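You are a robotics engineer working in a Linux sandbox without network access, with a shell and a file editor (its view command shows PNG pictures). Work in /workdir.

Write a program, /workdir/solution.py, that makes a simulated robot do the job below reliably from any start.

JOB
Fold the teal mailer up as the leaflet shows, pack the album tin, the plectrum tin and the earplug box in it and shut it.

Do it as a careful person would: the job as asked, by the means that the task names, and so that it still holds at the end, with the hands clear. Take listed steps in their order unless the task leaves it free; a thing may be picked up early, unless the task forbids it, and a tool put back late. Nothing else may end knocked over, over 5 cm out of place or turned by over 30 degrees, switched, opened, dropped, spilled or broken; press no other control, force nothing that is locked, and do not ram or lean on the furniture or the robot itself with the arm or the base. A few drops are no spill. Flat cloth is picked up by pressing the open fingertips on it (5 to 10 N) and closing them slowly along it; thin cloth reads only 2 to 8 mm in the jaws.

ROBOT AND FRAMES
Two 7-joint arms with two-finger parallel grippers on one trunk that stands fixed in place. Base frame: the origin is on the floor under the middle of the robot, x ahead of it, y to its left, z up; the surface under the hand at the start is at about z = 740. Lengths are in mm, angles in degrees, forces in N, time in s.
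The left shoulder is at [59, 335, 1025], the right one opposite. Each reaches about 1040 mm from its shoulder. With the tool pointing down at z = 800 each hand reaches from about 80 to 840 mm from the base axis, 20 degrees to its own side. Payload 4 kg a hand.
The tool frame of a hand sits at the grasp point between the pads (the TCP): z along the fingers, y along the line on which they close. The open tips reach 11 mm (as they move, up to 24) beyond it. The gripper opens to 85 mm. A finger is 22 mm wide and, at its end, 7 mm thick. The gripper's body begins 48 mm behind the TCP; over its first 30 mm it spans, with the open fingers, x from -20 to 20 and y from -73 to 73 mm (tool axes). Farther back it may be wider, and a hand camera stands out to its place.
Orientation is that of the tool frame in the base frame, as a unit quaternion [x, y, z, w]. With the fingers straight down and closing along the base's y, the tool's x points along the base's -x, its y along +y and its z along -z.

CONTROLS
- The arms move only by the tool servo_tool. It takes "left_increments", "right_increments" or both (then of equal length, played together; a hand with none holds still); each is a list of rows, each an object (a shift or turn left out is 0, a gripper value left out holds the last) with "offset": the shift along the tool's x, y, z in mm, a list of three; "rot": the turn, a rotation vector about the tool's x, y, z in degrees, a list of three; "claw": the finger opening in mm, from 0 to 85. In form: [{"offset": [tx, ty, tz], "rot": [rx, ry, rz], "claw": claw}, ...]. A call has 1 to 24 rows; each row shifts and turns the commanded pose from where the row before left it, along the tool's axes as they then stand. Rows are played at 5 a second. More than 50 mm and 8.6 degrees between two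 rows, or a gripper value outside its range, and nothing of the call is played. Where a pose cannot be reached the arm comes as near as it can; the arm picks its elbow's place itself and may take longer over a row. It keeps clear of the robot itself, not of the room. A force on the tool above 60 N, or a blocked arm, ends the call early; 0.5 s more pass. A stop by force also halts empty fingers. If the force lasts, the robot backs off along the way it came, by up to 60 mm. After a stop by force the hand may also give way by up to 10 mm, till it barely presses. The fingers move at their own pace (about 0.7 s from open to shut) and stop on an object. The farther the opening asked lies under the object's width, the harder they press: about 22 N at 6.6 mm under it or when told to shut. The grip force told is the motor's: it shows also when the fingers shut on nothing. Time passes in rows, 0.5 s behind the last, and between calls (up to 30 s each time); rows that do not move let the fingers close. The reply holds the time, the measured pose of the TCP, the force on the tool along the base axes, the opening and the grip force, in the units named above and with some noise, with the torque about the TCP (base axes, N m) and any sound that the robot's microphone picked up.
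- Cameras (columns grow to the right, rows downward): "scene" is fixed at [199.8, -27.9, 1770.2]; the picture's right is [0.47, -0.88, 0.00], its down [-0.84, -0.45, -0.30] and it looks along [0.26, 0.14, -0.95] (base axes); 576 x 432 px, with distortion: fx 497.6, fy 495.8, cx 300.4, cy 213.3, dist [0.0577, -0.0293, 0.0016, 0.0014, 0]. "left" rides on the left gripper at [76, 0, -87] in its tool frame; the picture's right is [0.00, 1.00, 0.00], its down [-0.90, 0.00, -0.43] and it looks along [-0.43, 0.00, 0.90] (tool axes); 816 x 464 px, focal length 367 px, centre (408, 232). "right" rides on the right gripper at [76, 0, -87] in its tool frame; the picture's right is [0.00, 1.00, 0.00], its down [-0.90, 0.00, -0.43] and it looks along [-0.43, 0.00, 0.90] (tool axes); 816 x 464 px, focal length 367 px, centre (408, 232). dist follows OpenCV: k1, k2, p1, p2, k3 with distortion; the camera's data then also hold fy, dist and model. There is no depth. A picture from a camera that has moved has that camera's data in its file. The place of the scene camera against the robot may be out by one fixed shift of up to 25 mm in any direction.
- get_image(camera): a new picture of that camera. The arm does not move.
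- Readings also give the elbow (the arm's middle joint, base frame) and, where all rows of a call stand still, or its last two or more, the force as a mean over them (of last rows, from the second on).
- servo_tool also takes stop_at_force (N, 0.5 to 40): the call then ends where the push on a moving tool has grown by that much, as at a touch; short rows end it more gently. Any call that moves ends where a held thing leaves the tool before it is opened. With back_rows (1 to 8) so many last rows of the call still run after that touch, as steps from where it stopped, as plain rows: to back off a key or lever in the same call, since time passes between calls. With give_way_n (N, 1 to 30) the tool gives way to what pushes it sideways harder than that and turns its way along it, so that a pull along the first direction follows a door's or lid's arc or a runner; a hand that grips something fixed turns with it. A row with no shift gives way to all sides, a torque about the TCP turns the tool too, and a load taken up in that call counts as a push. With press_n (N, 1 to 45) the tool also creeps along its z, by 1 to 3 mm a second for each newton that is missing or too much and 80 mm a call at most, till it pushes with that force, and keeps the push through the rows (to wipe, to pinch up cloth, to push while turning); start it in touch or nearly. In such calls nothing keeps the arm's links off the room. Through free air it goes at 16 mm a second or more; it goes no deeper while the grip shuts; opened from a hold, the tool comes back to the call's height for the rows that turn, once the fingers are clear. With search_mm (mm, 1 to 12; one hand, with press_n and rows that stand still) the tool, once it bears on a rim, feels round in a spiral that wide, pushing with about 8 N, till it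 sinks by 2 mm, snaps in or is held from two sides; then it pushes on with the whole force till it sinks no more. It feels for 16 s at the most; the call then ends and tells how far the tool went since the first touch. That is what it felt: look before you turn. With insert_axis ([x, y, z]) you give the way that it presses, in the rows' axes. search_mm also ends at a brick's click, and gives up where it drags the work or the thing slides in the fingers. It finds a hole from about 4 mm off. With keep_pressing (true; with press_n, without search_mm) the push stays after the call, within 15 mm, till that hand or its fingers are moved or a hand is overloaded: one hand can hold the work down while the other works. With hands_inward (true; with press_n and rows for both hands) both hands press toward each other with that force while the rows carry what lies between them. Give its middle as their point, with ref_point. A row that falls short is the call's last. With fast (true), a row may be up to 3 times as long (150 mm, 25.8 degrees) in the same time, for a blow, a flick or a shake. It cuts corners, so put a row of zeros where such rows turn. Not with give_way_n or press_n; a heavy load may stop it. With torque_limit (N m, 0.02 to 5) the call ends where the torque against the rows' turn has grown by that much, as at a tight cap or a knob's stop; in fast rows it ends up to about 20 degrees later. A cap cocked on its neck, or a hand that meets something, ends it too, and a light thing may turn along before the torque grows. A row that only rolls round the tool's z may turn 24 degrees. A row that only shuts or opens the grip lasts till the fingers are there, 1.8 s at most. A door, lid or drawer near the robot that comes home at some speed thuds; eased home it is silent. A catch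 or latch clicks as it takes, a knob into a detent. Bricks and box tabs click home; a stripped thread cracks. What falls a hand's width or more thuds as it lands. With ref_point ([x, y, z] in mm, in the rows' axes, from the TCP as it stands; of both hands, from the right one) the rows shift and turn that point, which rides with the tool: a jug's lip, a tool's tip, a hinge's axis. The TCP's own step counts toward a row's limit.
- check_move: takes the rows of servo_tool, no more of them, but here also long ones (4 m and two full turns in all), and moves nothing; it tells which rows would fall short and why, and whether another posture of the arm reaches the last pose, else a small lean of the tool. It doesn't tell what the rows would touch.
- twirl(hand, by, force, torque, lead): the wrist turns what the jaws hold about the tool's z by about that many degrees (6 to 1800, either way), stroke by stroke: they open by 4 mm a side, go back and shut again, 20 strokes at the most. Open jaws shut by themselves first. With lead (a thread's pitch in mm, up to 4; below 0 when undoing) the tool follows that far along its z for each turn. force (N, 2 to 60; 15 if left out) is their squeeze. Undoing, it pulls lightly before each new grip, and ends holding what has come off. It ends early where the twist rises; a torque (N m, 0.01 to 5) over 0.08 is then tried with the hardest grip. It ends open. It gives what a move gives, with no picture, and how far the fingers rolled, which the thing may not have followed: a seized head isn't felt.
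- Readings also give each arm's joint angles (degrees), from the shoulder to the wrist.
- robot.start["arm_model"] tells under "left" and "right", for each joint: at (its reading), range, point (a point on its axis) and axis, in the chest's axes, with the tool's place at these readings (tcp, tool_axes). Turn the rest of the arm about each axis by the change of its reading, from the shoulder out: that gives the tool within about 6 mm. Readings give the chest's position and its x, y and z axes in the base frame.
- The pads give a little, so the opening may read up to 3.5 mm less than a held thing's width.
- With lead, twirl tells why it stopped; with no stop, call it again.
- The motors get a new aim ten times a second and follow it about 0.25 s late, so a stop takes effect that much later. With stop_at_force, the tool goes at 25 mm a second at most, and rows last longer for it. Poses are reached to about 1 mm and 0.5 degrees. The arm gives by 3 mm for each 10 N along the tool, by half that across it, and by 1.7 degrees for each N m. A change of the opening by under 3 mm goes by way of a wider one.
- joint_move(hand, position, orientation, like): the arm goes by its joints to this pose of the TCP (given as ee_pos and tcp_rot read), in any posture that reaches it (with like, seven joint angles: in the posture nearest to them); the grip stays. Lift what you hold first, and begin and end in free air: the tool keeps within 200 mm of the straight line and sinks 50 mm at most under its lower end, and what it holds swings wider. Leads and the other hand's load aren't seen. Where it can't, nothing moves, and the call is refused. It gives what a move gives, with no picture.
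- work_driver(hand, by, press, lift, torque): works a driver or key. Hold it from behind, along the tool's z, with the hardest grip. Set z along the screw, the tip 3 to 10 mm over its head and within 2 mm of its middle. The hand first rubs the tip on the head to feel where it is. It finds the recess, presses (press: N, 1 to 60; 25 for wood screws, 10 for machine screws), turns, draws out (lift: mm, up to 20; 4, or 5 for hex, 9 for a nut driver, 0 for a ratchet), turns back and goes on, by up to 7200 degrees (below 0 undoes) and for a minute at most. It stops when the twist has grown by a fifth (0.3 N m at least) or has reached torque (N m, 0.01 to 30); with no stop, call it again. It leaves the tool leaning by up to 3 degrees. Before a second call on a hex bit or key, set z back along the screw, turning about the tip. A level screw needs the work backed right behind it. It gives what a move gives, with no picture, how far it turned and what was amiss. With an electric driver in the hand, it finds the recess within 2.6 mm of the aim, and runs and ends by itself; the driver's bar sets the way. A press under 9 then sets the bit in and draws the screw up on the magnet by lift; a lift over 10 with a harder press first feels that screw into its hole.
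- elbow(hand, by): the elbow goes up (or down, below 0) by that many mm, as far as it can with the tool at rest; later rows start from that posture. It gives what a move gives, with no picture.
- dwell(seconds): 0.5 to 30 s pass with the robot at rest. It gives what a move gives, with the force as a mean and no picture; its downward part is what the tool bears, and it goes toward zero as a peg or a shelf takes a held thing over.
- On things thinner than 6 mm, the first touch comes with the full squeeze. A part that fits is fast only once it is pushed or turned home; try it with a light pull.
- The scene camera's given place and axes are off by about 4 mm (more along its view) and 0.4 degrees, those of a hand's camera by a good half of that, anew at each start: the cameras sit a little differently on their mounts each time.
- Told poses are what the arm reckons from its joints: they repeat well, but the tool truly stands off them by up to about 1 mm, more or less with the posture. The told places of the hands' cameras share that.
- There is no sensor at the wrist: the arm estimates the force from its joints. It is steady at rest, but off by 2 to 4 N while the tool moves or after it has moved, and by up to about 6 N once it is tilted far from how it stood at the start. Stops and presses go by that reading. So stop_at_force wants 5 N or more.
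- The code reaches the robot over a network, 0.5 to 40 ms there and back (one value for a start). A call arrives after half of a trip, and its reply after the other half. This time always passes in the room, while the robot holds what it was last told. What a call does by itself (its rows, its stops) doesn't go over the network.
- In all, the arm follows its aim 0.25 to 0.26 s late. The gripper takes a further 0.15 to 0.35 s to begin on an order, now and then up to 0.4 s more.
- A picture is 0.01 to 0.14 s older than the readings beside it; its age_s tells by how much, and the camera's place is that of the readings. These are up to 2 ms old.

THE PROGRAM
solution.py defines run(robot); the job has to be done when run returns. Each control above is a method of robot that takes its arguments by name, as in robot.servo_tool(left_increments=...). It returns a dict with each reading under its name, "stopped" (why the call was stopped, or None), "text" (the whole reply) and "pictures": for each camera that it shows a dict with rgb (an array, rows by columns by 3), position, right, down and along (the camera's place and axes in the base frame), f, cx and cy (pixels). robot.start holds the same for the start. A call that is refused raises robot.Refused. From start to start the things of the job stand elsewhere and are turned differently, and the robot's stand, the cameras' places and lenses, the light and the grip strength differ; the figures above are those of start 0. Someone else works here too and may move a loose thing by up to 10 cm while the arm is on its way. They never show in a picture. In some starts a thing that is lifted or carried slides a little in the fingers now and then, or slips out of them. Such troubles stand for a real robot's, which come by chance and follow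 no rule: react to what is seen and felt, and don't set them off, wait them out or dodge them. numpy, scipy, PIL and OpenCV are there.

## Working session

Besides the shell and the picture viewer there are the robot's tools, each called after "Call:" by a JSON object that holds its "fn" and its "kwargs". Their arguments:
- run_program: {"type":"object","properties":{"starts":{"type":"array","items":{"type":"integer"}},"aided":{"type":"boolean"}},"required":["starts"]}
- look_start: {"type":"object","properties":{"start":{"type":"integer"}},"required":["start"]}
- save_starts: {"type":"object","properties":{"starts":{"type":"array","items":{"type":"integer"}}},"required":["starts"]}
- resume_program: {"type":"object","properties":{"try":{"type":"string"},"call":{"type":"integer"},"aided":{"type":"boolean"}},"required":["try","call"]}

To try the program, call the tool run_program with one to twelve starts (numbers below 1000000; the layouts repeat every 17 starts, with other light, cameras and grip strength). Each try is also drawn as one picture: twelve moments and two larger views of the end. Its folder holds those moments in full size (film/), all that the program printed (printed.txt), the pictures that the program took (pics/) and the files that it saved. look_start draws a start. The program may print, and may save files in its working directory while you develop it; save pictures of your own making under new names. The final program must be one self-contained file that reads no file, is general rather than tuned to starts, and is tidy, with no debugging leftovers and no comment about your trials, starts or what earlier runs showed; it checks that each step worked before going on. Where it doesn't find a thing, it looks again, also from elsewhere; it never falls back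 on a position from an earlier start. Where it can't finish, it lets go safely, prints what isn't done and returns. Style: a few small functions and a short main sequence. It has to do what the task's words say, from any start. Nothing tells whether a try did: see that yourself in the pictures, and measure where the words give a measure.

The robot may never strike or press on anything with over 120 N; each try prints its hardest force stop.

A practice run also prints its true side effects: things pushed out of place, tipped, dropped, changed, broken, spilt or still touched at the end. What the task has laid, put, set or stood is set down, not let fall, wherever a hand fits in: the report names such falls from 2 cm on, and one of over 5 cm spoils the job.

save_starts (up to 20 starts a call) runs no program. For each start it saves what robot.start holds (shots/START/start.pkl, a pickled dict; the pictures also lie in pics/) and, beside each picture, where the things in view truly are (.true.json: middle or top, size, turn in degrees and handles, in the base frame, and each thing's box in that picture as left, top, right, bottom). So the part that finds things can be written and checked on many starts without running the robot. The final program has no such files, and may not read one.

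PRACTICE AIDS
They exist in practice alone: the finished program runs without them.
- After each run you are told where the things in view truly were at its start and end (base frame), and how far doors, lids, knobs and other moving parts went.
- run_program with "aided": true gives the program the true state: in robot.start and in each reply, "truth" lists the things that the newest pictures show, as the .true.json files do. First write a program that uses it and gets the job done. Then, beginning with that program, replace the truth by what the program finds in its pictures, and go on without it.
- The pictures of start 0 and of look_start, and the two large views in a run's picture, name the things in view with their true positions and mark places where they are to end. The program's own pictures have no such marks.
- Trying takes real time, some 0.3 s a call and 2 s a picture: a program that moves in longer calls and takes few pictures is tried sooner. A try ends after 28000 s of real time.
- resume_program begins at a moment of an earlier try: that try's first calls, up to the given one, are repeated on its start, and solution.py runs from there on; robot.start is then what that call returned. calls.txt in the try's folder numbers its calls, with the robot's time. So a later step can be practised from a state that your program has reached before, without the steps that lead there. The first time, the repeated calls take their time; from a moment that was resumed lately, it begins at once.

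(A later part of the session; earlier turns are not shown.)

```bash
cd /workdir && cat src/a_core.py src/b_see.py
```

```text
"""Fold the teal mailer, pack the three things in it and shut it.

Most poses are given in the mailer's frame: the origin lies on the table under the middle of its
floor, X runs to the right side wall, Y to the back wall and lid, Z up. Moves are written for the
right hand and mirrored for the left one. Lengths are in mm, angles in degrees.
"""
import contextlib
import itertools
import re

import cv2
import numpy as np
from scipy.spatial import ConvexHull
from scipy.spatial.distance import cdist
from scipy.spatial.transform import Rotation

X, Y, Z = np.eye(3)
TABLE = 740.0
CARD = 2.6


class Failed(Exception):
    """A step did not work."""


def check(good, trouble):
    if not good:
        raise Failed(trouble)


# ---------------------------------------------------------------- geometry

def shift(*v):
    T = np.eye(4)
    T[:3, 3] = np.hstack(v)
    return T


def turn(axis, deg, about=(0, 0, 0)):
    T = np.eye(4)
    T[:3, :3] = cv2.Rodrigues(np.radians(deg) * np.asarray(axis, float))[0]
    T[:3, 3] = about - T[:3, :3] @ about
    return T


def apply(T, points):
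    return np.asarray(points, float) @ T[:3, :3].T + T[:3, 3]


def heading(T):
    return np.degrees(np.arctan2(T[1, 0], T[0, 0]))


def wrap(deg, period=360):
    return (deg + period / 2) % period - period / 2


def unit(vectors):
    return vectors / (np.linalg.norm(vectors, axis=-1, keepdims=True) + 1e-9)


def distance(A, B):
    return np.linalg.norm(A[:3, 3] - B[:3, 3])


def on_table(x, y, yaw, height=0):
    return shift(x, y, TABLE + height) @ turn(Z, yaw)


# ---------------------------------------------------------------- the blank

def make_panels():
    """name: (parent, point on the crease, crease axis, outline), all as the blank lies flat."""
    def whole(half):
        return half + [(-x, y) for x, y in half[::-1]]

    ear = [(80, 57), (124, 57), (129, 62), (129, 106.5), (104.5, 120), (80, 122)]
    panels = {
        "floor": (None, (0, 0), X, whole([(83.3, -54), (83.3, 54)])),
        "front": ("floor", (0, -54), -X, whole([(80, -124), (80, -54)])),
        "back": ("floor", (0, 54), X, whole([(80, 54), (80, 125)])),
        "lid": ("back", (0, 125), X, whole([(72.1, 125), (72.1, 229.5)])),
        "flap": ("lid", (0, 229.5), X, whole([(67, 229.5), (67, 274), (64.5, 284), (57.5, 291), (48, 293.5)])),
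    }
    sides = {
        "front ear": ("front", 80, [(x, -y) for x, y in ear[::-1]]),
        "back ear": ("back", 80, ear),
        "wing": ("lid", 72.1, [(72.1, 127.3), (84, 129.5), (100, 138), (117, 152), (133, 171), (133, 200.5), (72.1, 222)]),
        "wall": ("floor", 83.3, [(83.3, -54.5), (154.3, -54.5), (154.3, 54.5), (83.3, 54.5)]),
        "top": ("wall", 154.3, [(154.3, -51), (161.2, -51), (161.2, 51), (154.3, 51)]),
        "inner": ("top", 161.2, [(161.2, -51), (229, -47.7), (229, 47.7), (161.2, 51)]),
    }
    for side, sign in (("right", 1), ("left", -1)):
        for name, (parent, crease, outline) in sides.items():
            parent = f"{side} {parent}" if parent in sides else parent
            outline = [(sign * x, y) for x, y in outline[::sign]]
            panels[f"{side} {name}"] = (parent, (sign * crease, 0), -sign * Y, outline)
    return panels


PANELS = make_panels()


def panel_poses(frame, folds):
    poses = {None: frame}
    for name, (parent, point, axis, _) in PANELS.items():
        poses[name] = poses[parent] @ turn(axis, folds.get(name, 0), (*point, CARD / 2))
    return poses


# ---------------------------------------------------------------- hands

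def tip_reach(claw):
    """How far the fingertips stand beyond the TCP at this opening."""
    return np.sqrt(57.5 ** 2 - (claw / 2 - 5.5) ** 2) - 33.3


def attitude(camera, out=0, back=0):
    """Fingers down with the camera toward a heading, then the wrist leant outward and backward."""
    return turn(X, -back) @ turn(Y, out) @ turn(Z, camera) @ turn(X, 180)


def tips(point, att, claw=0, x=0, y=0):
    """The waypoint that brings the spot (x, y) of the fingertips' plane to a point."""
    return shift(point) @ att @ shift(-x, -y, -tip_reach(claw)), claw


class Hand:
    """One arm, with the pose that it was last told."""

    def __init__(self, rig, name):
        self.rig, self.name = rig, name
        self.sign = 1 if name == "right" else -1
        self.shoulder = np.array([59, -335 * self.sign])
        self.aim, self.claw = self.pose(), 85

    def read(self, what):
        return np.array(self.rig.reply[f"{self.name}_{what}"])

    def pose(self):
        T = shift(self.read("ee_pos"))
        T[:3, :3] = Rotation.from_quat(self.read("tcp_rot")).as_matrix()
        return T

    def mirrored(self, T):
        return np.diag([self.sign, 1, 1, 1]) @ T @ np.diag([1, self.sign, 1, 1])

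    def place(self, frame, way):
        """Right-hand waypoints in a frame, as this hand's waypoints in the base frame."""
        return [(frame @ self.mirrored(T), claw) for T, claw in way]

    def steps(self, way, step):
        """Waypoints cut into steps that fit one row each."""
        poses, (start, opening) = [], (self.aim, self.claw)
        for goal, claw in way:
            travel = goal[:3, 3] - start[:3, 3]
            swing = Rotation.from_matrix(start[:3, :3].T @ goal[:3, :3]).as_rotvec(degrees=True)
            count = int(max(np.linalg.norm(travel) / step, np.linalg.norm(swing) / 8.5)) + 1
            for part in np.arange(1, count + 1) / count:
                poses.append((shift(travel * part) @ start @ turn(swing, part), opening + (claw - opening) * part))
            start, opening = goal, claw
        return poses

    def row(self, goal, claw):
        change = np.linalg.inv(self.aim) @ goal
        self.aim = goal
        if abs(claw - self.claw) > 3:  # the gripper makes a smaller change by way of a wider opening
            self.claw = claw if claw > 3 else 0
        swing = Rotation.from_matrix(change[:3, :3]).as_rotvec(degrees=True)
        return {"offset": change[:3, 3].tolist(), "rot": swing.tolist(), "claw": float(np.clip(claw, 0, 85))}

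    def go(self, frame, way, step=45, **guard):
        return self.rig.play({self: self.place(frame, way)}, step, **guard)

    def draw_back(self, claw=50, far=130):
        """Stop pressing, open and come away along the fingers."""
        rest = self.pose()
        self.rig.play({self: [(rest, self.claw)] + [(rest, claw)] * 4 + [(rest @ shift(0, 0, -far), claw)]})


class Rig:
    """The robot and its latest readings."""

    def __init__(self, robot):
        self.robot, self.reply, self.clicks = robot, robot.start, 0
        self.left, self.right = self.hands = Hand(self, "left"), Hand(self, "right")
        self.left.other, self.right.other = self.right, self.left

    def call(self, control, **arguments):
        try:
            self.reply = {**self.reply, **getattr(self.robot, control)(**arguments)}
        except self.robot.Refused as refusal:
            self.resync()
            raise Failed(str(refusal)) from refusal
        self.clicks += self.reply["text"].count("click")
        return self.reply

    def wait(self, seconds):
        self.call("dwell", seconds=seconds)

    def resync(self):
        for hand in self.hands:
            hand.aim = hand.pose()

    def play(self, ways, step=45, **guard):
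        """Move one hand or both through waypoints in the base frame. With stop_at_force, tell whether they touched."""
        steps = {hand: hand.steps(way, step) for hand, way in ways.items()}
        count = max(map(len, steps.values()))
        for first in range(0, count, 24):
            rows = {f"{hand.name}_increments": [hand.row(*poses[min(i, len(poses) - 1)])
                                                for i in range(first, min(first + 24, count))]
                    for hand, poses in steps.items()}
            reply = self.call("servo_tool", **rows, **guard)
            if "left the tool" in (reply["stopped"] or ""):  # also told where the fingers only let go of card
                done = first + int(re.search(r"\d+|$", reply["stopped"])[0] or 1) - 1
                rest = {hand: steps.get(hand, [])[done:] or [(hand.aim, hand.claw)] for hand in self.hands}
                self.resync()
                return self.play(rest, step, **guard)
            if reply["stopped"] or "out of reach" in reply["text"]:
                self.resync()
                if guard and reply["stopped"]:
                    return True
                raise Failed(reply["stopped"] or "a pose was out of reach")
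        return False

    def view(self, hand):
        return View(hand.name, self.call("get_image", camera=hand.name)["pictures"][hand.name])

    def views(self, poses):
        """Take the open hands up and over to these poses, and a picture with each."""
        def way(hand, goal):
            return [(shift(0, 0, max(0, TABLE + 130 - hand.aim[2, 3])) @ hand.aim, hand.claw), (goal, 85), (goal, 85)]

        ways = {hand: way(hand, goal) for hand, goal in poses.items()
                if hand.claw < 80 or abs((hand.aim - goal) * (200, 200, 200, 1)).max() > 20}
        if ways:
            self.play(ways)
        return [self.view(hand) for hand in poses]

    def get_ready(self):
        """Bring both arms into the posture that all moves begin from."""
        for hand in self.hands:
            goal = shift(460, -260 * hand.sign, 1050) @ attitude(180)
            self.call("joint_move", hand=hand.name, position=goal[:3, 3].tolist(), like=[-10, 25, -38, 82, 15, 78, 150],
                      orientation=Rotation.from_matrix(goal[:3, :3]).as_quat().tolist())
            hand.aim = goal

    def let_go(self):
        for hand in self.hands:
            if hand.pose()[2, 3] < TABLE + 260:
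                with contextlib.suppress(Failed):
                    hand.draw_back(min(85, hand.read("gripper_width") + 30), 90)
                    self.play({hand: [(shift(0, -60 * hand.sign, TABLE + 300 - hand.aim[2, 3]) @ hand.aim, hand.claw)]})


# ---------------------------------------------------------------- seeing the mailer

# A state is a dict of the mailer's place, the angle of each fold and the error of each camera's mount.
PLACE = ("x", "y", "yaw")
FOLDS = tuple(PANELS)[1:]
TEAL = (-0.9, -0.2, -0.2)
MOUNTS = {(hand, i): slack for hand in ("left", "right") for i, slack in enumerate((2, 2, 2, 0.25, 0.25, 0.25))}


def frame_of(state):
    return on_table(*(state[key] for key in PLACE))


def place_of(frame):
    return dict(zip(PLACE, (*frame[:2, 3], heading(frame))))


class View:
    """A picture from a hand's camera."""

    def __init__(self, name, picture):
        self.name, self.told = name, shift(picture["position"])
        self.told[:3, :3] = np.transpose([picture[axis] for axis in ("right", "down", "along")])
        self.focal, self.centre = picture["f"], (picture["cx"] - 0.5, picture["cy"] - 0.5)
        rgb = cv2.GaussianBlur(np.asarray(picture["rgb"], np.float32), (0, 0), 0.6)
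        rows, columns = np.indices(rgb.shape[:2])
        aside = abs(columns - picture["cx"])
        self.clear = np.float32((aside < 108) | (rows < 272 + 0.55 * np.maximum(aside - 175, 0)))  # of the open fingers
        self.green = rgb[..., 1] - rgb[..., 0]
        self.teal = self.green / (rgb[..., 1] + rgb[..., 0] + 12)
        self.gain = (np.where(self.teal > 0.18, 1, -1.0 * (rgb[..., 1] > 45)) * self.clear)[1::3, 1::3]
        self.tone = np.log((rgb + 15) / (np.median(rgb[1::3, 1::3][self.gain < 0], axis=0) + 15))

    def from_base(self, state):
        error = [state[self.name, i] for i in range(6)]
        return np.linalg.inv(self.told @ shift(error[:3]) @ turn(error[3:], 1))

    def panels(self, state):
        return panel_poses(self.from_base(state) @ frame_of(state), state)

    def pixels(self, points):
        return np.float32(points[..., :2] / np.maximum(points[..., 2:], 20) * self.focal + self.centre)

    def sample(self, layer, points):
        return cv2.remap(layer, self.pixels(points), None, cv2.INTER_LINEAR)


def make_slab(name):
    """A panel's bounding planes, which of them are teal (the cut edges are not) and short strokes along its edges."""
    corners = np.array([(x, y, 0) for x, y in PANELS[name][3]])
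    planes, teal, strokes = [(0, 0, 1, -CARD), (0, 0, -1, 0)], [True, True], []
    for start, end in zip(corners, np.roll(corners, -1, axis=0)):
        along, count = unit(end - start), int(np.linalg.norm(end - start) / 5)
        out = np.cross(along, Z)
        beyond = ((start + end) / 2 + out / 2)[:2]
        planes.append((*out, -out @ start))
        teal.append(any(cv2.pointPolygonTest(np.float32(panel[3]), beyond, False) > 0 for panel in PANELS.values()))
        strokes += [(p + z * Z, p + z * Z + along) for p in np.linspace(start, end, count + 2)[1:-1] for z in (0, CARD)]
    return corners + CARD / 2 * Z, np.array(planes), np.array(teal), np.array(strokes)


CORNERS, PLANES, PRINTED, STROKES = (dict(zip(PANELS, part)) for part in zip(*map(make_slab, PANELS)))
OWNER = np.repeat(np.arange(len(PANELS)), [len(STROKES[name]) for name in PANELS])


def strokes_at(poses):
    return np.concatenate([apply(poses[name], STROKES[name]) for name in PANELS]).swapaxes(0, 1)


def cast(poses, rays):
    """The panel that each ray from the camera meets first, and whether it is teal there."""
    depth, panel, teal = np.full(len(rays), np.inf), np.full(len(rays), -1), np.zeros(len(rays), bool)
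    for index, name in enumerate(PANELS):
        planes = PLANES[name] @ np.linalg.inv(poses[name])
        speed = planes[:, :3] @ rays.T + 1e-9
        reach = -planes[:, 3:] / speed
        enter, leave = np.where(speed < 0, reach, -np.inf), np.where(speed > 0, reach, np.inf)
        hit = enter.max(0) < np.minimum(leave.min(0), depth)
        depth[hit], panel[hit], teal[hit] = enter[:, hit].max(0), index, PRINTED[name][enter[:, hit].argmax(0)]
    return panel, teal


def match_edges(view, state, span):
    """Which strokes should show as a border of the teal, the way across each, and how far off the border is seen."""
    poses = view.panels(state)
    points, ends = strokes_at(poses)
    across = unit(np.cross(ends, points))
    (panel_a, teal_a), (panel_b, teal_b) = cast(poses, points - across), cast(poses, points + across)
    across *= np.where(teal_a, 1, -1)[:, None]
    offsets = np.arange(-span - 2, span + 2.1, 0.5)
    lines = points[:, None] + offsets[:, None] * across[:, None]
    green, teal, clear = (view.sample(layer, lines) for layer in (view.green, view.teal, view.clear))
    shown = (teal_a != teal_b) & ((panel_a == OWNER) | (panel_b == OWNER)) & (clear.min(1) > 0.9)
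    drop = green[:, 1:-5] - green[:, 5:-1]
    border = (drop[:, 1:-1] >= np.maximum(drop[:, :-2], drop[:, 2:]).clip(4)) & (teal[:, 1:-7] - teal[:, 7:-1] > 0.08)
    misses = np.where(border, offsets[4:-4], 1e3)
    return shown, across[shown], np.take_along_axis(misses, abs(misses).argmin(1)[:, None], 1)[shown, 0]


def fit_edges(views, state, slack):
    """The state that best lays the blank's edges on the pictures, and the share of them that is then met."""
    def leverage(view, shown, across):
        now, *nudged = (strokes_at(view.panels(s))[0, shown] for s in (state, *({**state, k: state[k] + 0.01} for k in slack)))
        return np.einsum("kni,ni->nk", nudged - now, across) / 0.01

    stiffness, moved = np.diag(4 / np.array(list(slack.values())) ** 2), np.zeros(len(slack))
    for span in (14, 11, 8, 6, 4, 3):
        matches = [match_edges(view, state, span) for view in views]
        levers = np.vstack([leverage(view, *match[:2]) for view, match in zip(views, matches)])
        misses, step = np.concatenate([match[2] for match in matches]), np.zeros(len(slack))
        for _ in range(8):
            weighted = levers.T / (1 + ((misses - levers @ step) / (span / 2.5)) ** 2) ** 2
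            step = np.linalg.solve(weighted @ levers + stiffness, weighted @ misses - stiffness @ moved)
        state, moved = {**state, **{key: state[key] + by for key, by in zip(slack, step)}}, moved + step
    return state, np.sum(abs(misses) < 2) / (len(misses) + 20)


def merit(views, state):
    """How well the blank's outline covers what is teal in the pictures, and its edges meet the borders of that."""
    total = 0
    for view in views:
        poses, covered = view.panels(state), np.zeros(view.gain.shape, np.uint8)
        for name in PANELS:
            cv2.fillConvexPoly(covered, np.int32((view.pixels(apply(poses[name], CORNERS[name])) - 1) * 16 / 3), 1, shift=4)
        total += view.gain[covered > 0].sum() / 3 + np.interp(abs(match_edges(view, state, 5)[2]), (1, 5), (1, -0.7)).sum()
    return total


def climb(views, state, keys, steps):
    """A rough fit that gets over large errors in some of the state's values."""
    best = merit(views, state)
    for step, key, way in itertools.product(steps, keys, (1, -1)):
        trial = {**state, key: state[key] + way * step}
        if (key in PLACE or -45 < trial[key] < 115) and (score := merit(views, trial)) > best + 3 + step / 2:
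            best, state = score, trial
    return state


# ---------------------------------------------------------------- seeing the table

def top_view(views, state, frame, half, step):
    """The colours, against the table's own, in a frame's XY plane: columns run along X, rows along Y."""
    ticks = np.arange(-half, half + step / 2, step)
    grid = np.dstack([*np.meshgrid(ticks, ticks), np.zeros((len(ticks),) * 2)])
    tone, weight = 0, 1e-3
    for view in views:
        points = apply(view.from_base(state) @ frame, grid)
        share = cv2.blur(cv2.erode(view.sample(view.clear, points), np.ones((7, 7))), (5, 5))[..., None]
        tone, weight = tone + view.sample(view.tone, points) * share, weight + share
    return tone / weight


def paint(shapes, half_size, step):
    """A pattern of coloured polygons, laid out like a top view."""
    size = 2 * np.int32(np.divide(half_size, step)) + 1
    canvas = np.zeros((*size[::-1] * 8, 3), np.float32)
    for outline, tone in shapes:
        cv2.fillPoly(canvas, [np.int32((np.divide(outline, step) + size / 2) * 8)], tuple(map(float, tone)))
    return cv2.GaussianBlur(cv2.resize(canvas, size, interpolation=cv2.INTER_AREA), (0, 0), 0.7)


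def best_match(plan, pattern, step, yaws):
    """How well a pattern fits a top view at best, and its pose in that view's frame."""
    found, middle = [], (len(plan) - 1) / 2
    for yaw in yaws:
        turned = cv2.warpAffine(plan, cv2.getRotationMatrix2D((middle, middle), float(yaw), 1), plan.shape[:2])
        size = pattern.shape[1::-1]
        likeness = cv2.matchTemplate(turned, pattern, cv2.TM_CCOEFF_NORMED)
        contrast = cv2.matchTemplate(turned, pattern, cv2.TM_CCOEFF) / (pattern.var(axis=(0, 1)).sum() * np.prod(size))
        _, score, _, corner = cv2.minMaxLoc(likeness * np.clip(contrast / 0.4, 0, 1))
        found.append((score, turn(Z, yaw) @ shift((np.add(corner, np.subtract(size, 1) / 2) - middle) * step, 0)))
    return max(found, key=lambda match: match[0])


# name: length, width, colour of the top and of its print
ITEMS = {"album tin": (82, 50, (0, -0.85, -0.95), (0.3, 0.15, 0.1)),
         "plectrum tin": (60, 36, (0.2, 0, -0.9), (-0.35, -0.45, -0.9)),
         "earplug box": (66, 42, (0.22, 0.22, 0.2), (-0.3, -0.3, -0.3))}
ITEM_HEIGHT = 16


def item_pattern(name, step, margin):
    def oblong(x, y, middle=0):
        return np.array([(x, y), (-x, y), (-x, -y), (x, -y)]) + (0, middle)

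    length, width, ground, ink = ITEMS[name]
    shadow, text = (oblong(length, width), (-0.2, -0.2, -0.2)), np.mean([ground, ink], axis=0)
    logo = np.array([(-0.48, 0.165), (0, 0.35), (0.48, 0.165), (0, -0.02)])
    label = [(logo * width, ink), (oblong(0.59, 0.07, -0.15) * width, text), (oblong(0.37, 0.03, -0.345) * width, text)]
    return paint([shadow, (oblong(length / 2, width / 2), ground), *label], (length / 2 + margin, width / 2 + margin), step)


def match_item(views, state, name, near, half, step, yaws, margin=7):
    """How well a thing's top is seen in a frame's plane, and its pose."""
    score, pose = best_match(top_view(views, state, near, half, step), item_pattern(name, step, margin), step, yaws)
    return score, near @ pose


def spot_item(views, state, name, near, half):
    """Where a thing's top is, within so much of a pose, or None."""
    _, rough = match_item(views, state, name, near, half, 2.5, range(0, 360, 12))
    score, pose = max((match_item([view], state, name, rough, 70, 1, range(-12, 13, 2)) for view in views), key=lambda m: m[0])
    return pose if score > 0.62 else None
```

```bash
cd /workdir && cat src/c_know.py src/d_fold.py
```

```text
# ---------------------------------------------------------------- what is where

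class Mailer:
    """The mailer as it was last seen."""

    def __init__(self, rig):
        self.rig, self.state = rig, dict.fromkeys([*PLACE, *FOLDS, *MOUNTS], 0.0)

    def __getitem__(self, key):
        return self.state[key]

    @property
    def frame(self):
        return frame_of(self.state)

    @property
    def lid(self):
        """How far the lid leans forward from upright."""
        return self["back"] + self["lid"] - 90

    def locked(self, side):
        return self[f"{side} wall"] > 83

    def views(self, hands, state, low=False):
        station = on_table(max(state["x"] - (0 if low else 125), 340), state["y"], -90)
        pose = shift(262, 0, 150) @ attitude(180, 78) if low else shift(272, 0, 288) @ attitude(180, 57)
        return self.rig.views({hand: station @ hand.mirrored(pose) for hand in hands})

    def find(self, views):
        """Find the flat blank, and by it the errors of the cameras' mounts."""
        around = on_table(500, 0, 0, CARD)
        pattern = paint([(np.subtract(panel[3], (0, 85)), TEAL) for panel in PANELS.values()], (240, 220), 8)
        _, pose = best_match(top_view(views, self.state, around, 680, 8), pattern, 8, range(0, 360, 4))
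        pose = around @ pose @ shift(0, -85, 0)
        state, met = fit_edges(views, {**self.state, **place_of(pose)}, dict.fromkeys(PLACE, 30))
        if met > 0.2:
            self.state, met = fit_edges(views + self.views(self.rig.hands, state), state, {**dict.fromkeys(PLACE, 30), **MOUNTS})
        return met > 0.5

    def look(self, hand=None, *outcomes):
        """Look with one hand or both. Each outcome gives likely angles: of the fold just worked, then of others that it moved."""
        guesses = [{**self.state, **outcome} for outcome in (*outcomes, {})]
        views = self.views([hand] if hand else self.rig.hands, guesses[0])
        if hand:
            views += self.views([hand], guesses[0], low=True)
        worked = list(outcomes[0] if outcomes else ())
        free = [fold for fold in FOLDS if " " not in fold or "wing" in fold or not self.locked(fold.split()[0])]
        slack = {**dict.fromkeys(PLACE, 20), **dict.fromkeys(free, 4), **dict.fromkeys(worked, 10)}
        restless, fits = dict.fromkeys([*worked[:1], "front", "lid", "flap"]), []
        for guess in guesses:
            state, met = fit_edges(views, guess, slack)
            fits.append((state, met))
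            if met < 0.5:
                state = climb(views, guess, [*PLACE, "back", "lid"], (40, 20, 20, 10, 10, 5))
            fits.append(fit_edges(views, climb(views, state, restless, (64, 32, 22, 16, 11, 7)), slack))
        state, met = max(fits, key=lambda fit: merit(views, fit[0]) + 500 * fit[1])
        check(met > 0.35, "the mailer cannot be made out")
        self.state = state


def search(rig):
    """More and more pictures of the table, taken from one place after another."""
    views = []
    for x, y, lean in ((430, 240, 20), (560, 240, -8), (520, 460, 8), (420, 160, 0)):
        lookout = shift(y, 0, 330) @ attitude(270, 0, lean)
        views += rig.views({hand: on_table(x, 0, -90) @ hand.mirrored(lookout) for hand in rig.hands})
        if len(views) > 2:
            yield views


def last_border(strip, places):
    """The last of the places, one for each row of a strip of a top view, at which the colour changes all across."""
    change = np.linalg.norm(np.median(strip[4:] - strip[:-4], axis=1), axis=1)
    borders = places[2:-2][change > max(0.2, 0.4 * change.max())]
    return borders[-1] - 6 if len(borders) else places[0]


class Table:
    """The table's front and right edges, the things still to pack, and what else stands on it."""

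    def __init__(self, box):
        self.box, self.items, self.packed = box, {}, []
        self.front = self.right = self.clutter = None

    def survey(self):
        for views in search(self.box.rig):
            if self.front is None and self.box.find(views):
                self.measure(views)
            if self.front is not None and self.find_items(views):
                return
        raise Failed("not everything was found on the table")

    def measure(self, views):
        plan = top_view(views, self.box.state, on_table(500, 0, 0), 800, 4)
        ys = np.arange(-800, 801, 4)
        xs = ys + 500
        near, aside = (xs > 175) & (xs < 460), (ys > -640) & (ys < -160)
        self.front = last_border(plan[(ys > -280) & (ys < 600)][:, near].swapaxes(0, 1), xs[near])
        self.right = last_border(plan[aside][:, (xs > self.front + 20) & (xs < self.front + 440)], ys[aside])
        rows, columns = np.nonzero(cv2.erode(np.uint8(np.ptp(plan, axis=2) > 0.55), np.ones((3, 3)))[::3, ::3])
        coloured = np.column_stack([xs[::3][columns], ys[::3][rows]])
        self.clutter = coloured[(off_blank(coloured, self.box.frame) > 15) & (coloured > (self.front + 20, self.right + 20)).all(1)]

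    def find_items(self, views):
        for name in (name for name in ITEMS if name not in self.packed):
            pose = spot_item(views, self.box.state, name, on_table(540, 50, 0, ITEM_HEIGHT), 700)
            if pose is None:
                return False
            self.items[name] = pose
            self.clutter = self.clutter[np.linalg.norm(self.clutter - pose[:2, 3], axis=1) > 75]
        return True

    def places(self):
        """Where the blank is to lie so that the far end of its lid is in reach, and where it is then folded."""
        y = self.right + 400
        far = self.clutter[abs(self.clutter[:, 1] - y) < 160, 0].min(initial=1000)
        x = max(min(self.front + 125, 392, far - 385), self.front + 35, 315)
        y = max(min(y, np.sqrt(max(712 ** 2 - (x + 256) ** 2, 0)) - 335), self.right + 245, -120)
        return on_table(x, y, -90), on_table(max(480, self.front + 165), np.clip(self.right + 400, 0, 100), -90)


# ---------------------------------------------------------------- making room

HULL = ConvexHull(np.vstack([panel[3] for panel in PANELS.values()]))
NOOKS = np.array([(129, 54.5, 0), (129, -54.5, 0), (-129, -54.5, 0), (-129, 54.5, 0)])  # between ears and side walls


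def off_blank(points, frame):
    """About how far points of the table lie outside the flat blank."""
    return ((points - frame[:2, 3]) @ frame[:2, :2] @ HULL.equations[:, :2].T + HULL.equations[:, 2]).max(-1)


def route(start, goal, table):
    """Frames that take the flat blank from start to goal, with the fingertips on the table and in reach."""
    frames, sweep = [start], wrap(heading(goal) - heading(start))
    for part in np.linspace(0, 1, 25)[1:-1]:
        x, y = start[:2, 3] + part * (goal[:2, 3] - start[:2, 3])
        spin = turn(Z, heading(start) + part * sweep)
        nook, low = apply(spin, NOOKS)[:, 0].max(), (HULL.points @ spin[:2, :2].T).min(0)
        best = max(table.front + 32 + nook, 180 - low[0], goal[0, 3]), max(y, table.right + 10 - low[1])
        ease = min(1, abs(sweep) * min(part, 1 - part) / 25)
        frames.append(on_table(x + ease * (best[0] - x), y + ease * (best[1] - y), heading(spin)))
    return frames + [goal]


def make_room(table, frames):
    """Move aside the things that lie on the blank's way, near the places of work or almost out of reach."""
    def room(points, hand):
        zones = [(frame, 62) for frame in frames] + [(frame, 85) for frame in table.places()]
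        reach = np.linalg.norm(points - hand.shoulder, axis=-1)
        return np.min([off_blank(points, frame) - margin for frame, margin in zones] + [660 - reach], axis=0)

    spots, moved = np.mgrid[max(table.front + 60, 310):720:10, table.right + 45:700:10].reshape(2, -1).T, False
    for name, pose in list(table.items.items()):
        hand = hand_for(table.box.rig, pose)
        if room(pose[:2, 3], hand) < 0:
            others = np.vstack([table.clutter, *(T[:2, 3] for other, T in table.items.items() if other != name), (0, 0)])
            lack = np.maximum(18 - room(spots, hand), 0) + np.maximum(120 - cdist(spots, others).min(1), 0)
            spot = spots[np.argmin(40 * lack + np.linalg.norm(spots - pose[:2, 3], axis=1))]
            move_item(table, name, on_table(*spot, 180, ITEM_HEIGHT))
            moved = True
    if moved:
        table.box.look()


def slide(rig, frames):
    """Take the flat blank through frames with a hand's fingertips in each of two opposite nooks."""
    middle = frames[len(frames) // 2]
    nook = NOOKS[apply(middle, NOOKS)[:, 1].argmin()]

    def way(hand, frame, z, gap):
        att = attitude(90 * round(wrap(hand.sign * 120 - heading(middle)) / 90))
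        clear = np.sign(nook) * (abs(apply(att, (11, 7, 0))) + gap)
        return frame @ tips(hand.sign * (nook + clear) + z * Z, att)[0], 0

    descent = (100, 7), (14, 7), (3, 7), (-0.5, 7), (-0.5, 1.5)
    rig.play({hand: [way(hand, frames[0], *point) for point in descent] for hand in rig.hands})
    rig.play({hand: [way(hand, frame, *descent[-1]) for frame in frames[1:]] for hand in rig.hands}, step=14)
    rig.play({hand: [way(hand, frames[-1], *point) for point in descent[::-1]] for hand in rig.hands})


def lay_out(box, table):
    goal, _ = table.places()
    for _ in range(5):
        make_room(table, route(box.frame, goal, table))
        sweep = abs(wrap(box["yaw"] + 90))
        if sweep < 4 and distance(box.frame, goal) < 9:
            return
        frames = route(box.frame, goal, table)[:13 if sweep > 95 else None]
        slide(box.rig, frames)
        box.look(None, place_of(frames[-1]))
    raise Failed("the blank does not follow the fingers")


# ---------------------------------------------------------------- folding

def lift_off(hand, height=70):
    claw = 85 if hand.claw else 0
    hand.rig.play({hand: [(hand.aim, claw), (shift(0, 0, height) @ hand.aim, claw)]})


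def pinches(hand):
    return 1 < hand.read("gripper_width") < 14


def pin_floor(hand, frame, y):
    hand.go(frame, [tips((30, y, z), attitude(270, 40, -6)) for z in (110, 20, 8, 2, -7)])


def pin_side(hand, frame):
    hand.go(frame, [tips((185, 0, CARD + z), attitude(180, 58), 60, x=-11) for z in (70, 13, 2, -6, -15)])


def at_edge(radius, angle, camera, up=0, roll=0, yaw=0, finger=0, claw=54):
    """Two fingers side by side behind a panel. Its crease is the X axis and it lies toward -Y."""
    point = apply(turn(X, -angle), (finger * (claw / 2 + 3), -radius, 0))
    spot = (finger * (claw / 2 + 3), 11, up - tip_reach(claw))
    return shift(point) @ turn(Z, yaw) @ turn(Y, roll) @ shift(np.negative(spot)) @ attitude(camera), claw


def pry(hand, crease, length, camera):
    """Raise a flat panel's edge: one finger rubs it up until the other can get below it."""
    def first(gap, height, roll, yaw):
        T, claw = at_edge(length + gap, 0, camera, 0, roll, yaw, -1)
        return shift(0, 0, height) @ T, claw

    hand.go(crease, [first(10, z, -1, -7) for z in (60, 14, 3, -1, -1)]
            + [first(gap, -0.7, -1, -7) for gap in (2, -3, -6)])
    give = (hand.aim - hand.pose())[:3, 3] @ crease[:3, 1]
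    hand.go(crease @ shift(0, np.clip(6 - give, -2, 3), 0),
            [first(-6, -0.7, -1, -7), first(-6, 5, 3.5, -7), first(-7, 11, 9, -5), first(-5, 13, 10.5, 2), first(-1, 13, 10.5, 7)])


def swing(length, angles, camera):
    """Carry a pried panel round by its edge."""
    return [at_edge(length - np.interp(a, (15, 40), (6, 3)), a, camera, np.interp(a, (10, 40), (10, 14)),
                    *np.interp(a, (25, 70), (1, 0)) * np.array((10.5, 7)), 1) for a in angles]


def lift_panel(hand, crease, length, camera, angle):
    pry(hand, crease, length, camera)
    hand.go(crease, swing(length, np.linspace(np.degrees(14 / length), angle, 10), camera))


def on_wing(back, lid, claw, out=0, tilt=0):
    """The fingers either side of the lid's right wing."""
    T, _ = tips((84, 178, CARD / 2), turn(Z, 20) @ attitude(90, 90))
    wing = panel_poses(np.eye(4), {"back": back, "lid": lid, "right wing": tilt})["right wing"]
    return wing @ T @ shift(0, 0, -out), claw


def lift_lid(box, table):
    """Swing the lid and back wall up once, so that they stay off the table."""
    hand, holder = box.rig.right, box.rig.left
    crease = box.frame @ turn(Z, 180) @ shift(0, -54, 0)
    hand.go(crease, [(shift(0, 0, 100) @ at_edge(235, 0, 270)[0], 54)])
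    pin_floor(holder, box.frame, np.clip(table.front + 25 - box["x"], -20, 0))
    lift_panel(hand, crease, 239.5, 270, 90)
    hand.go(crease, swing(245, (75, 60, 45), 270) + swing(285, (48,), 270))
    hand.go(box.frame, [(shift(230, 150, 240) @ attitude(130, 45), 70)])
    box.look(hand, {"back": 42})
    check(box["back"] > 25, "the lid did not come up")


def raise_back(box, table):
    """Take the lid by a wing, draw the blank to where it is folded and bend the back wall well past upright."""
    rig, hand, holder = box.rig, box.rig.right, box.rig.left
    if box["back"] < 25:
        lay_out(box, table)
        lift_lid(box, table)
    else:
        pin_side(holder, box.frame)
    back, lid, goal = box["back"], box["lid"], table.places()[1]
    hand.go(box.frame, [on_wing(back, lid, 70, out, 14) for out in (150, 80, 0)] + [on_wing(back, lid, 0, 0, 14)] * 4)
    check(pinches(hand), "the fingers missed the lid's wing")
    hand.go(box.frame, [on_wing(back + (95 - back) * part, lid * (1 - part), 0) for part in np.linspace(0.2, 1, 8)]
            + [on_wing(angle, 0, 0) for angle in (85, 75, 65, 55, 45)])
    lift_off(holder)
    hand.go(goal, [on_wing(45, 0, 0)], step=14)
    box.look(holder, {"x": goal[0, 3], "y": goal[1, 3], "yaw": -90, "back": 45, "lid": 0})
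    pin_side(holder, box.frame)
    hand.go(box.frame, [on_wing(b, np.interp(b, (80, 157), (0, -64)), 0) for b in np.linspace(50, 157, 14)])
    rig.wait(6)
    hand.go(box.frame, [on_wing(b, lid, 0) for b, lid in ((145, -52), (130, -30), (115, -5), (100, -5), (86, -18))])
    hand.go(box.frame, [on_wing(86, -18, 50)] * 3 + [on_wing(86, -18, 50, 130)])
    lift_off(holder)
    box.look(None, {"back": 82, "lid": -20, "left back ear": -12, "right back ear": -12})
    check(box["back"] > 74, "the back wall does not stay up")


def raise_front(box, table):
    rig, hand, holder = box.rig, box.rig.right, box.rig.left
    crease = box.frame @ shift(0, -54, 0)
    if box["front"] < 28:
        hand.go(crease, [(shift(0, 0, 100) @ at_edge(80, 0, 270)[0], 54)])
        pin_floor(holder, box.frame, 5)
        lift_panel(hand, crease, 70, 270, 70)
        hand.go(crease, swing(75, (50, 30), 270) + [at_edge(78, 10, 270)])
        lift_off(holder, 110)
    else:
        hand.go(crease, [(shift(0, 0, z) @ at_edge(78, 10, 270)[0], 54) for z in (100, 0)])
    pin_side(holder, box.frame)
    hand.go(crease, [at_edge(56, angle, 270) for angle in (25, 40, 55, 70, 85, 100, 115, 128, 138, 146, 158)])
    rig.wait(6)
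    hand.go(crease, [at_edge(56, angle, 270, claw=70) for angle in (158, 120, 100, 80, 60)] + [at_edge(120, 55, 270, claw=70)])
    lift_off(holder)
    box.look(None, {"front": 87, "left front ear": -12, "right front ear": -12})
    check(box["front"] > 79, "the front wall does not stay up")


def hold_back(hand, frame, angle):
    """Pinch the back wall from the side, set it upright and press it on the table."""
    def on_wall(angle, claw, x=61, z=45):
        return turn(X, angle - 90, (0, 54, 0)) @ tips((x, 54, z), attitude(180, 76))[0], claw

    hand.go(frame, [on_wall(angle, 70, 190, 80), on_wall(angle, 70, 130, 52), on_wall(angle, 70)] + [on_wall(angle, 0)] * 4)
    hand.go(frame, [on_wall(87.5, 0), on_wall(87.5, 0, z=35)], step=5)
    check(pinches(hand), "the fingers missed the back wall")


def hold_side(hand, frame):
    """Pinch a finished side wall from above and press it on the table."""
    def on_wall(z, claw):
        return tips((80, -20, z), attitude(270, 0, -20), claw)

    hand.go(frame, [on_wall(120, 45), on_wall(50, 45)] + [on_wall(48, 0)] * 4 + [on_wall(43, 0), on_wall(39, 0)])
    check(pinches(hand), "the fingers missed the side wall")


def fold_ear(hand, frame, end):
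    """end is -1 for the front ear, 1 for the back one."""
    def behind(angle, gap=0):
        c, s = np.cos(np.radians(angle)), np.sin(np.radians(angle))
        offset = gap + 1.3 + max(5.5 * abs(s) + 6.5 * abs(c), 10 * abs(c))
        att = turn(Z, end * np.interp(angle, (30, 90), (15, 0))) @ attitude(180, 60)
        return tips((80 + 38 * c + offset * s, end * (55 - 38 * s + offset * c), 15.5), att)

    start, _ = behind(0, 30)
    hand.go(frame, [(shift(60, 0, 30) @ start, 0), (start, 0)] + [behind(a) for a in np.linspace(0, 152, 13)])
    hand.rig.wait(4)
    hand.go(frame, [behind(125), behind(100), behind(90, 30), (shift(0, 0, 30) @ behind(90, 75)[0], 0)])


def set_upright(box, hand, wall, end):
    """Nudge the front or back wall until its ear lies low enough for the side wall to roll over it."""
    def outside(x, y):
        return tips((x, end * y, 45), attitude(180, 76))

    for stop in (60, 57):
        if box[wall] > 86.3:
            return
        hand.go(box.frame, [outside(150, 88)] + [outside(66, y) for y in (88, 72, 64, stop)])
        hand.rig.wait(1.5)
        hand.go(box.frame, [outside(66, 85), outside(165, 85)])
        box.look(hand)


def astride(rolled):
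    """One fingertip outside the upright outer wall, the other on the inner wall, rolled over by so much."""
    top = min(90, 0.8 * rolled)
    pose = panel_poses(np.eye(4), {"right wall": 90, "right top": top, "right inner": rolled - top})["right inner"]
    upper = apply(pose, (161.2 + np.interp(rolled, (60, 80), (20, 16)), -10, 0))
    lean = np.interp(rolled, (60, 130), (62, 40))
    claw = (85 - upper[0]) / np.cos(np.radians(lean))
    return tips(upper - np.interp(rolled, (90, 120), (0, 5)) * Z, attitude(270, lean), claw, y=claw / 2)


def raise_side(hand, frame):
    """Stand the outer wall up and break the two creases above it."""
    crease = frame @ turn(Z, 90 * hand.sign) @ shift(0, -83.3, 0)
    ridge = crease @ shift(0, 0, 76)
    lift_panel(hand, crease, 149.5, 90, 88)
    hand.go(ridge, [at_edge(58, a, 90) for a in np.linspace(105, 190, 8)])
    hand.rig.wait(2)
    hand.go(ridge, [at_edge(r, a, 90, claw=62) for r, a in ((58, 190), (58, 160), (58, 130), (58, 100), (100, 70), (170, 35))])


def roll_side(hand, frame):
    """Roll the inner wall over, draw its foot along the floor to the slots and press the tabs home."""
    def over_wall(claw, z, lean=0):
        return tips((85 - max(claw, 9.5) / 2, -10, z), attitude(270, lean), claw)

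    (T, claw), clicks = astride(60), hand.rig.clicks
    hand.go(frame, [(shift(130, 0, -10) @ T, claw)])
    hand.go(frame, [(shift(60, 0, -8) @ T, claw), (T, claw)], step=20)
    hand.go(frame, [astride(a) for a in (70, 85, 100, 115, 130)] + [over_wall(34, 33, 20), over_wall(34, 22), over_wall(34, 12)], step=8)
    hand.go(frame, [over_wall(claw, z) for claw, z in ((27, 12), (21, 12), (15, 14), (9, 15), (5, 15)) for _ in range(2)])
    for _ in range(2):
        hand.rig.play({hand: [(hand.pose(), 15)] * 4})
        hand.go(frame, [over_wall(15, 33)] + [over_wall(0, 33)] * 3)
        hand.go(frame, [over_wall(0, 20)], step=4)
        if hand.rig.clicks > clicks:
            break
    hand.draw_back(30, 70)
    hand.go(frame, [tips((77.5, -10, z), attitude(270)) for z in (100, 100, 100, 100, 82, 76, 71, 66, 66, 66, 72, 80, 140)])


def fold_side(box, table, side):
    hand = getattr(box.rig, side)
    if box.locked(side):
        return
    if box.locked(hand.other.name):
        hold_side(hand.other, box.frame)
    else:
        hold_back(hand.other, box.frame, box["back"])
    box.look(hand)
    if box[f"{side} wall"] < 20:
        for end, ear in ((-1, f"{side} front ear"), (1, f"{side} back ear")):
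            if box[ear] < 75:
                fold_ear(hand, box.frame, end)
                box.look(hand, {ear: 86})
                check(box[ear] > 70, f"the {ear} does not stay folded")
        set_upright(box, hand, "back", 1)
        set_upright(box, hand, "front", -1)
        raise_side(hand, box.frame)
        box.look(hand, {f"{side} wall": 48, f"{side} top": 52})
        check(box[f"{side} wall"] > 25, f"the {side} wall did not come up")
    roll_side(hand, box.frame)
    hand.other.draw_back()
    box.look(None, {f"{side} wall": 90, f"{side} top": 90, f"{side} inner": 90})
    check(box.locked(side), f"the {side} wall's tabs are not in their slots")
```

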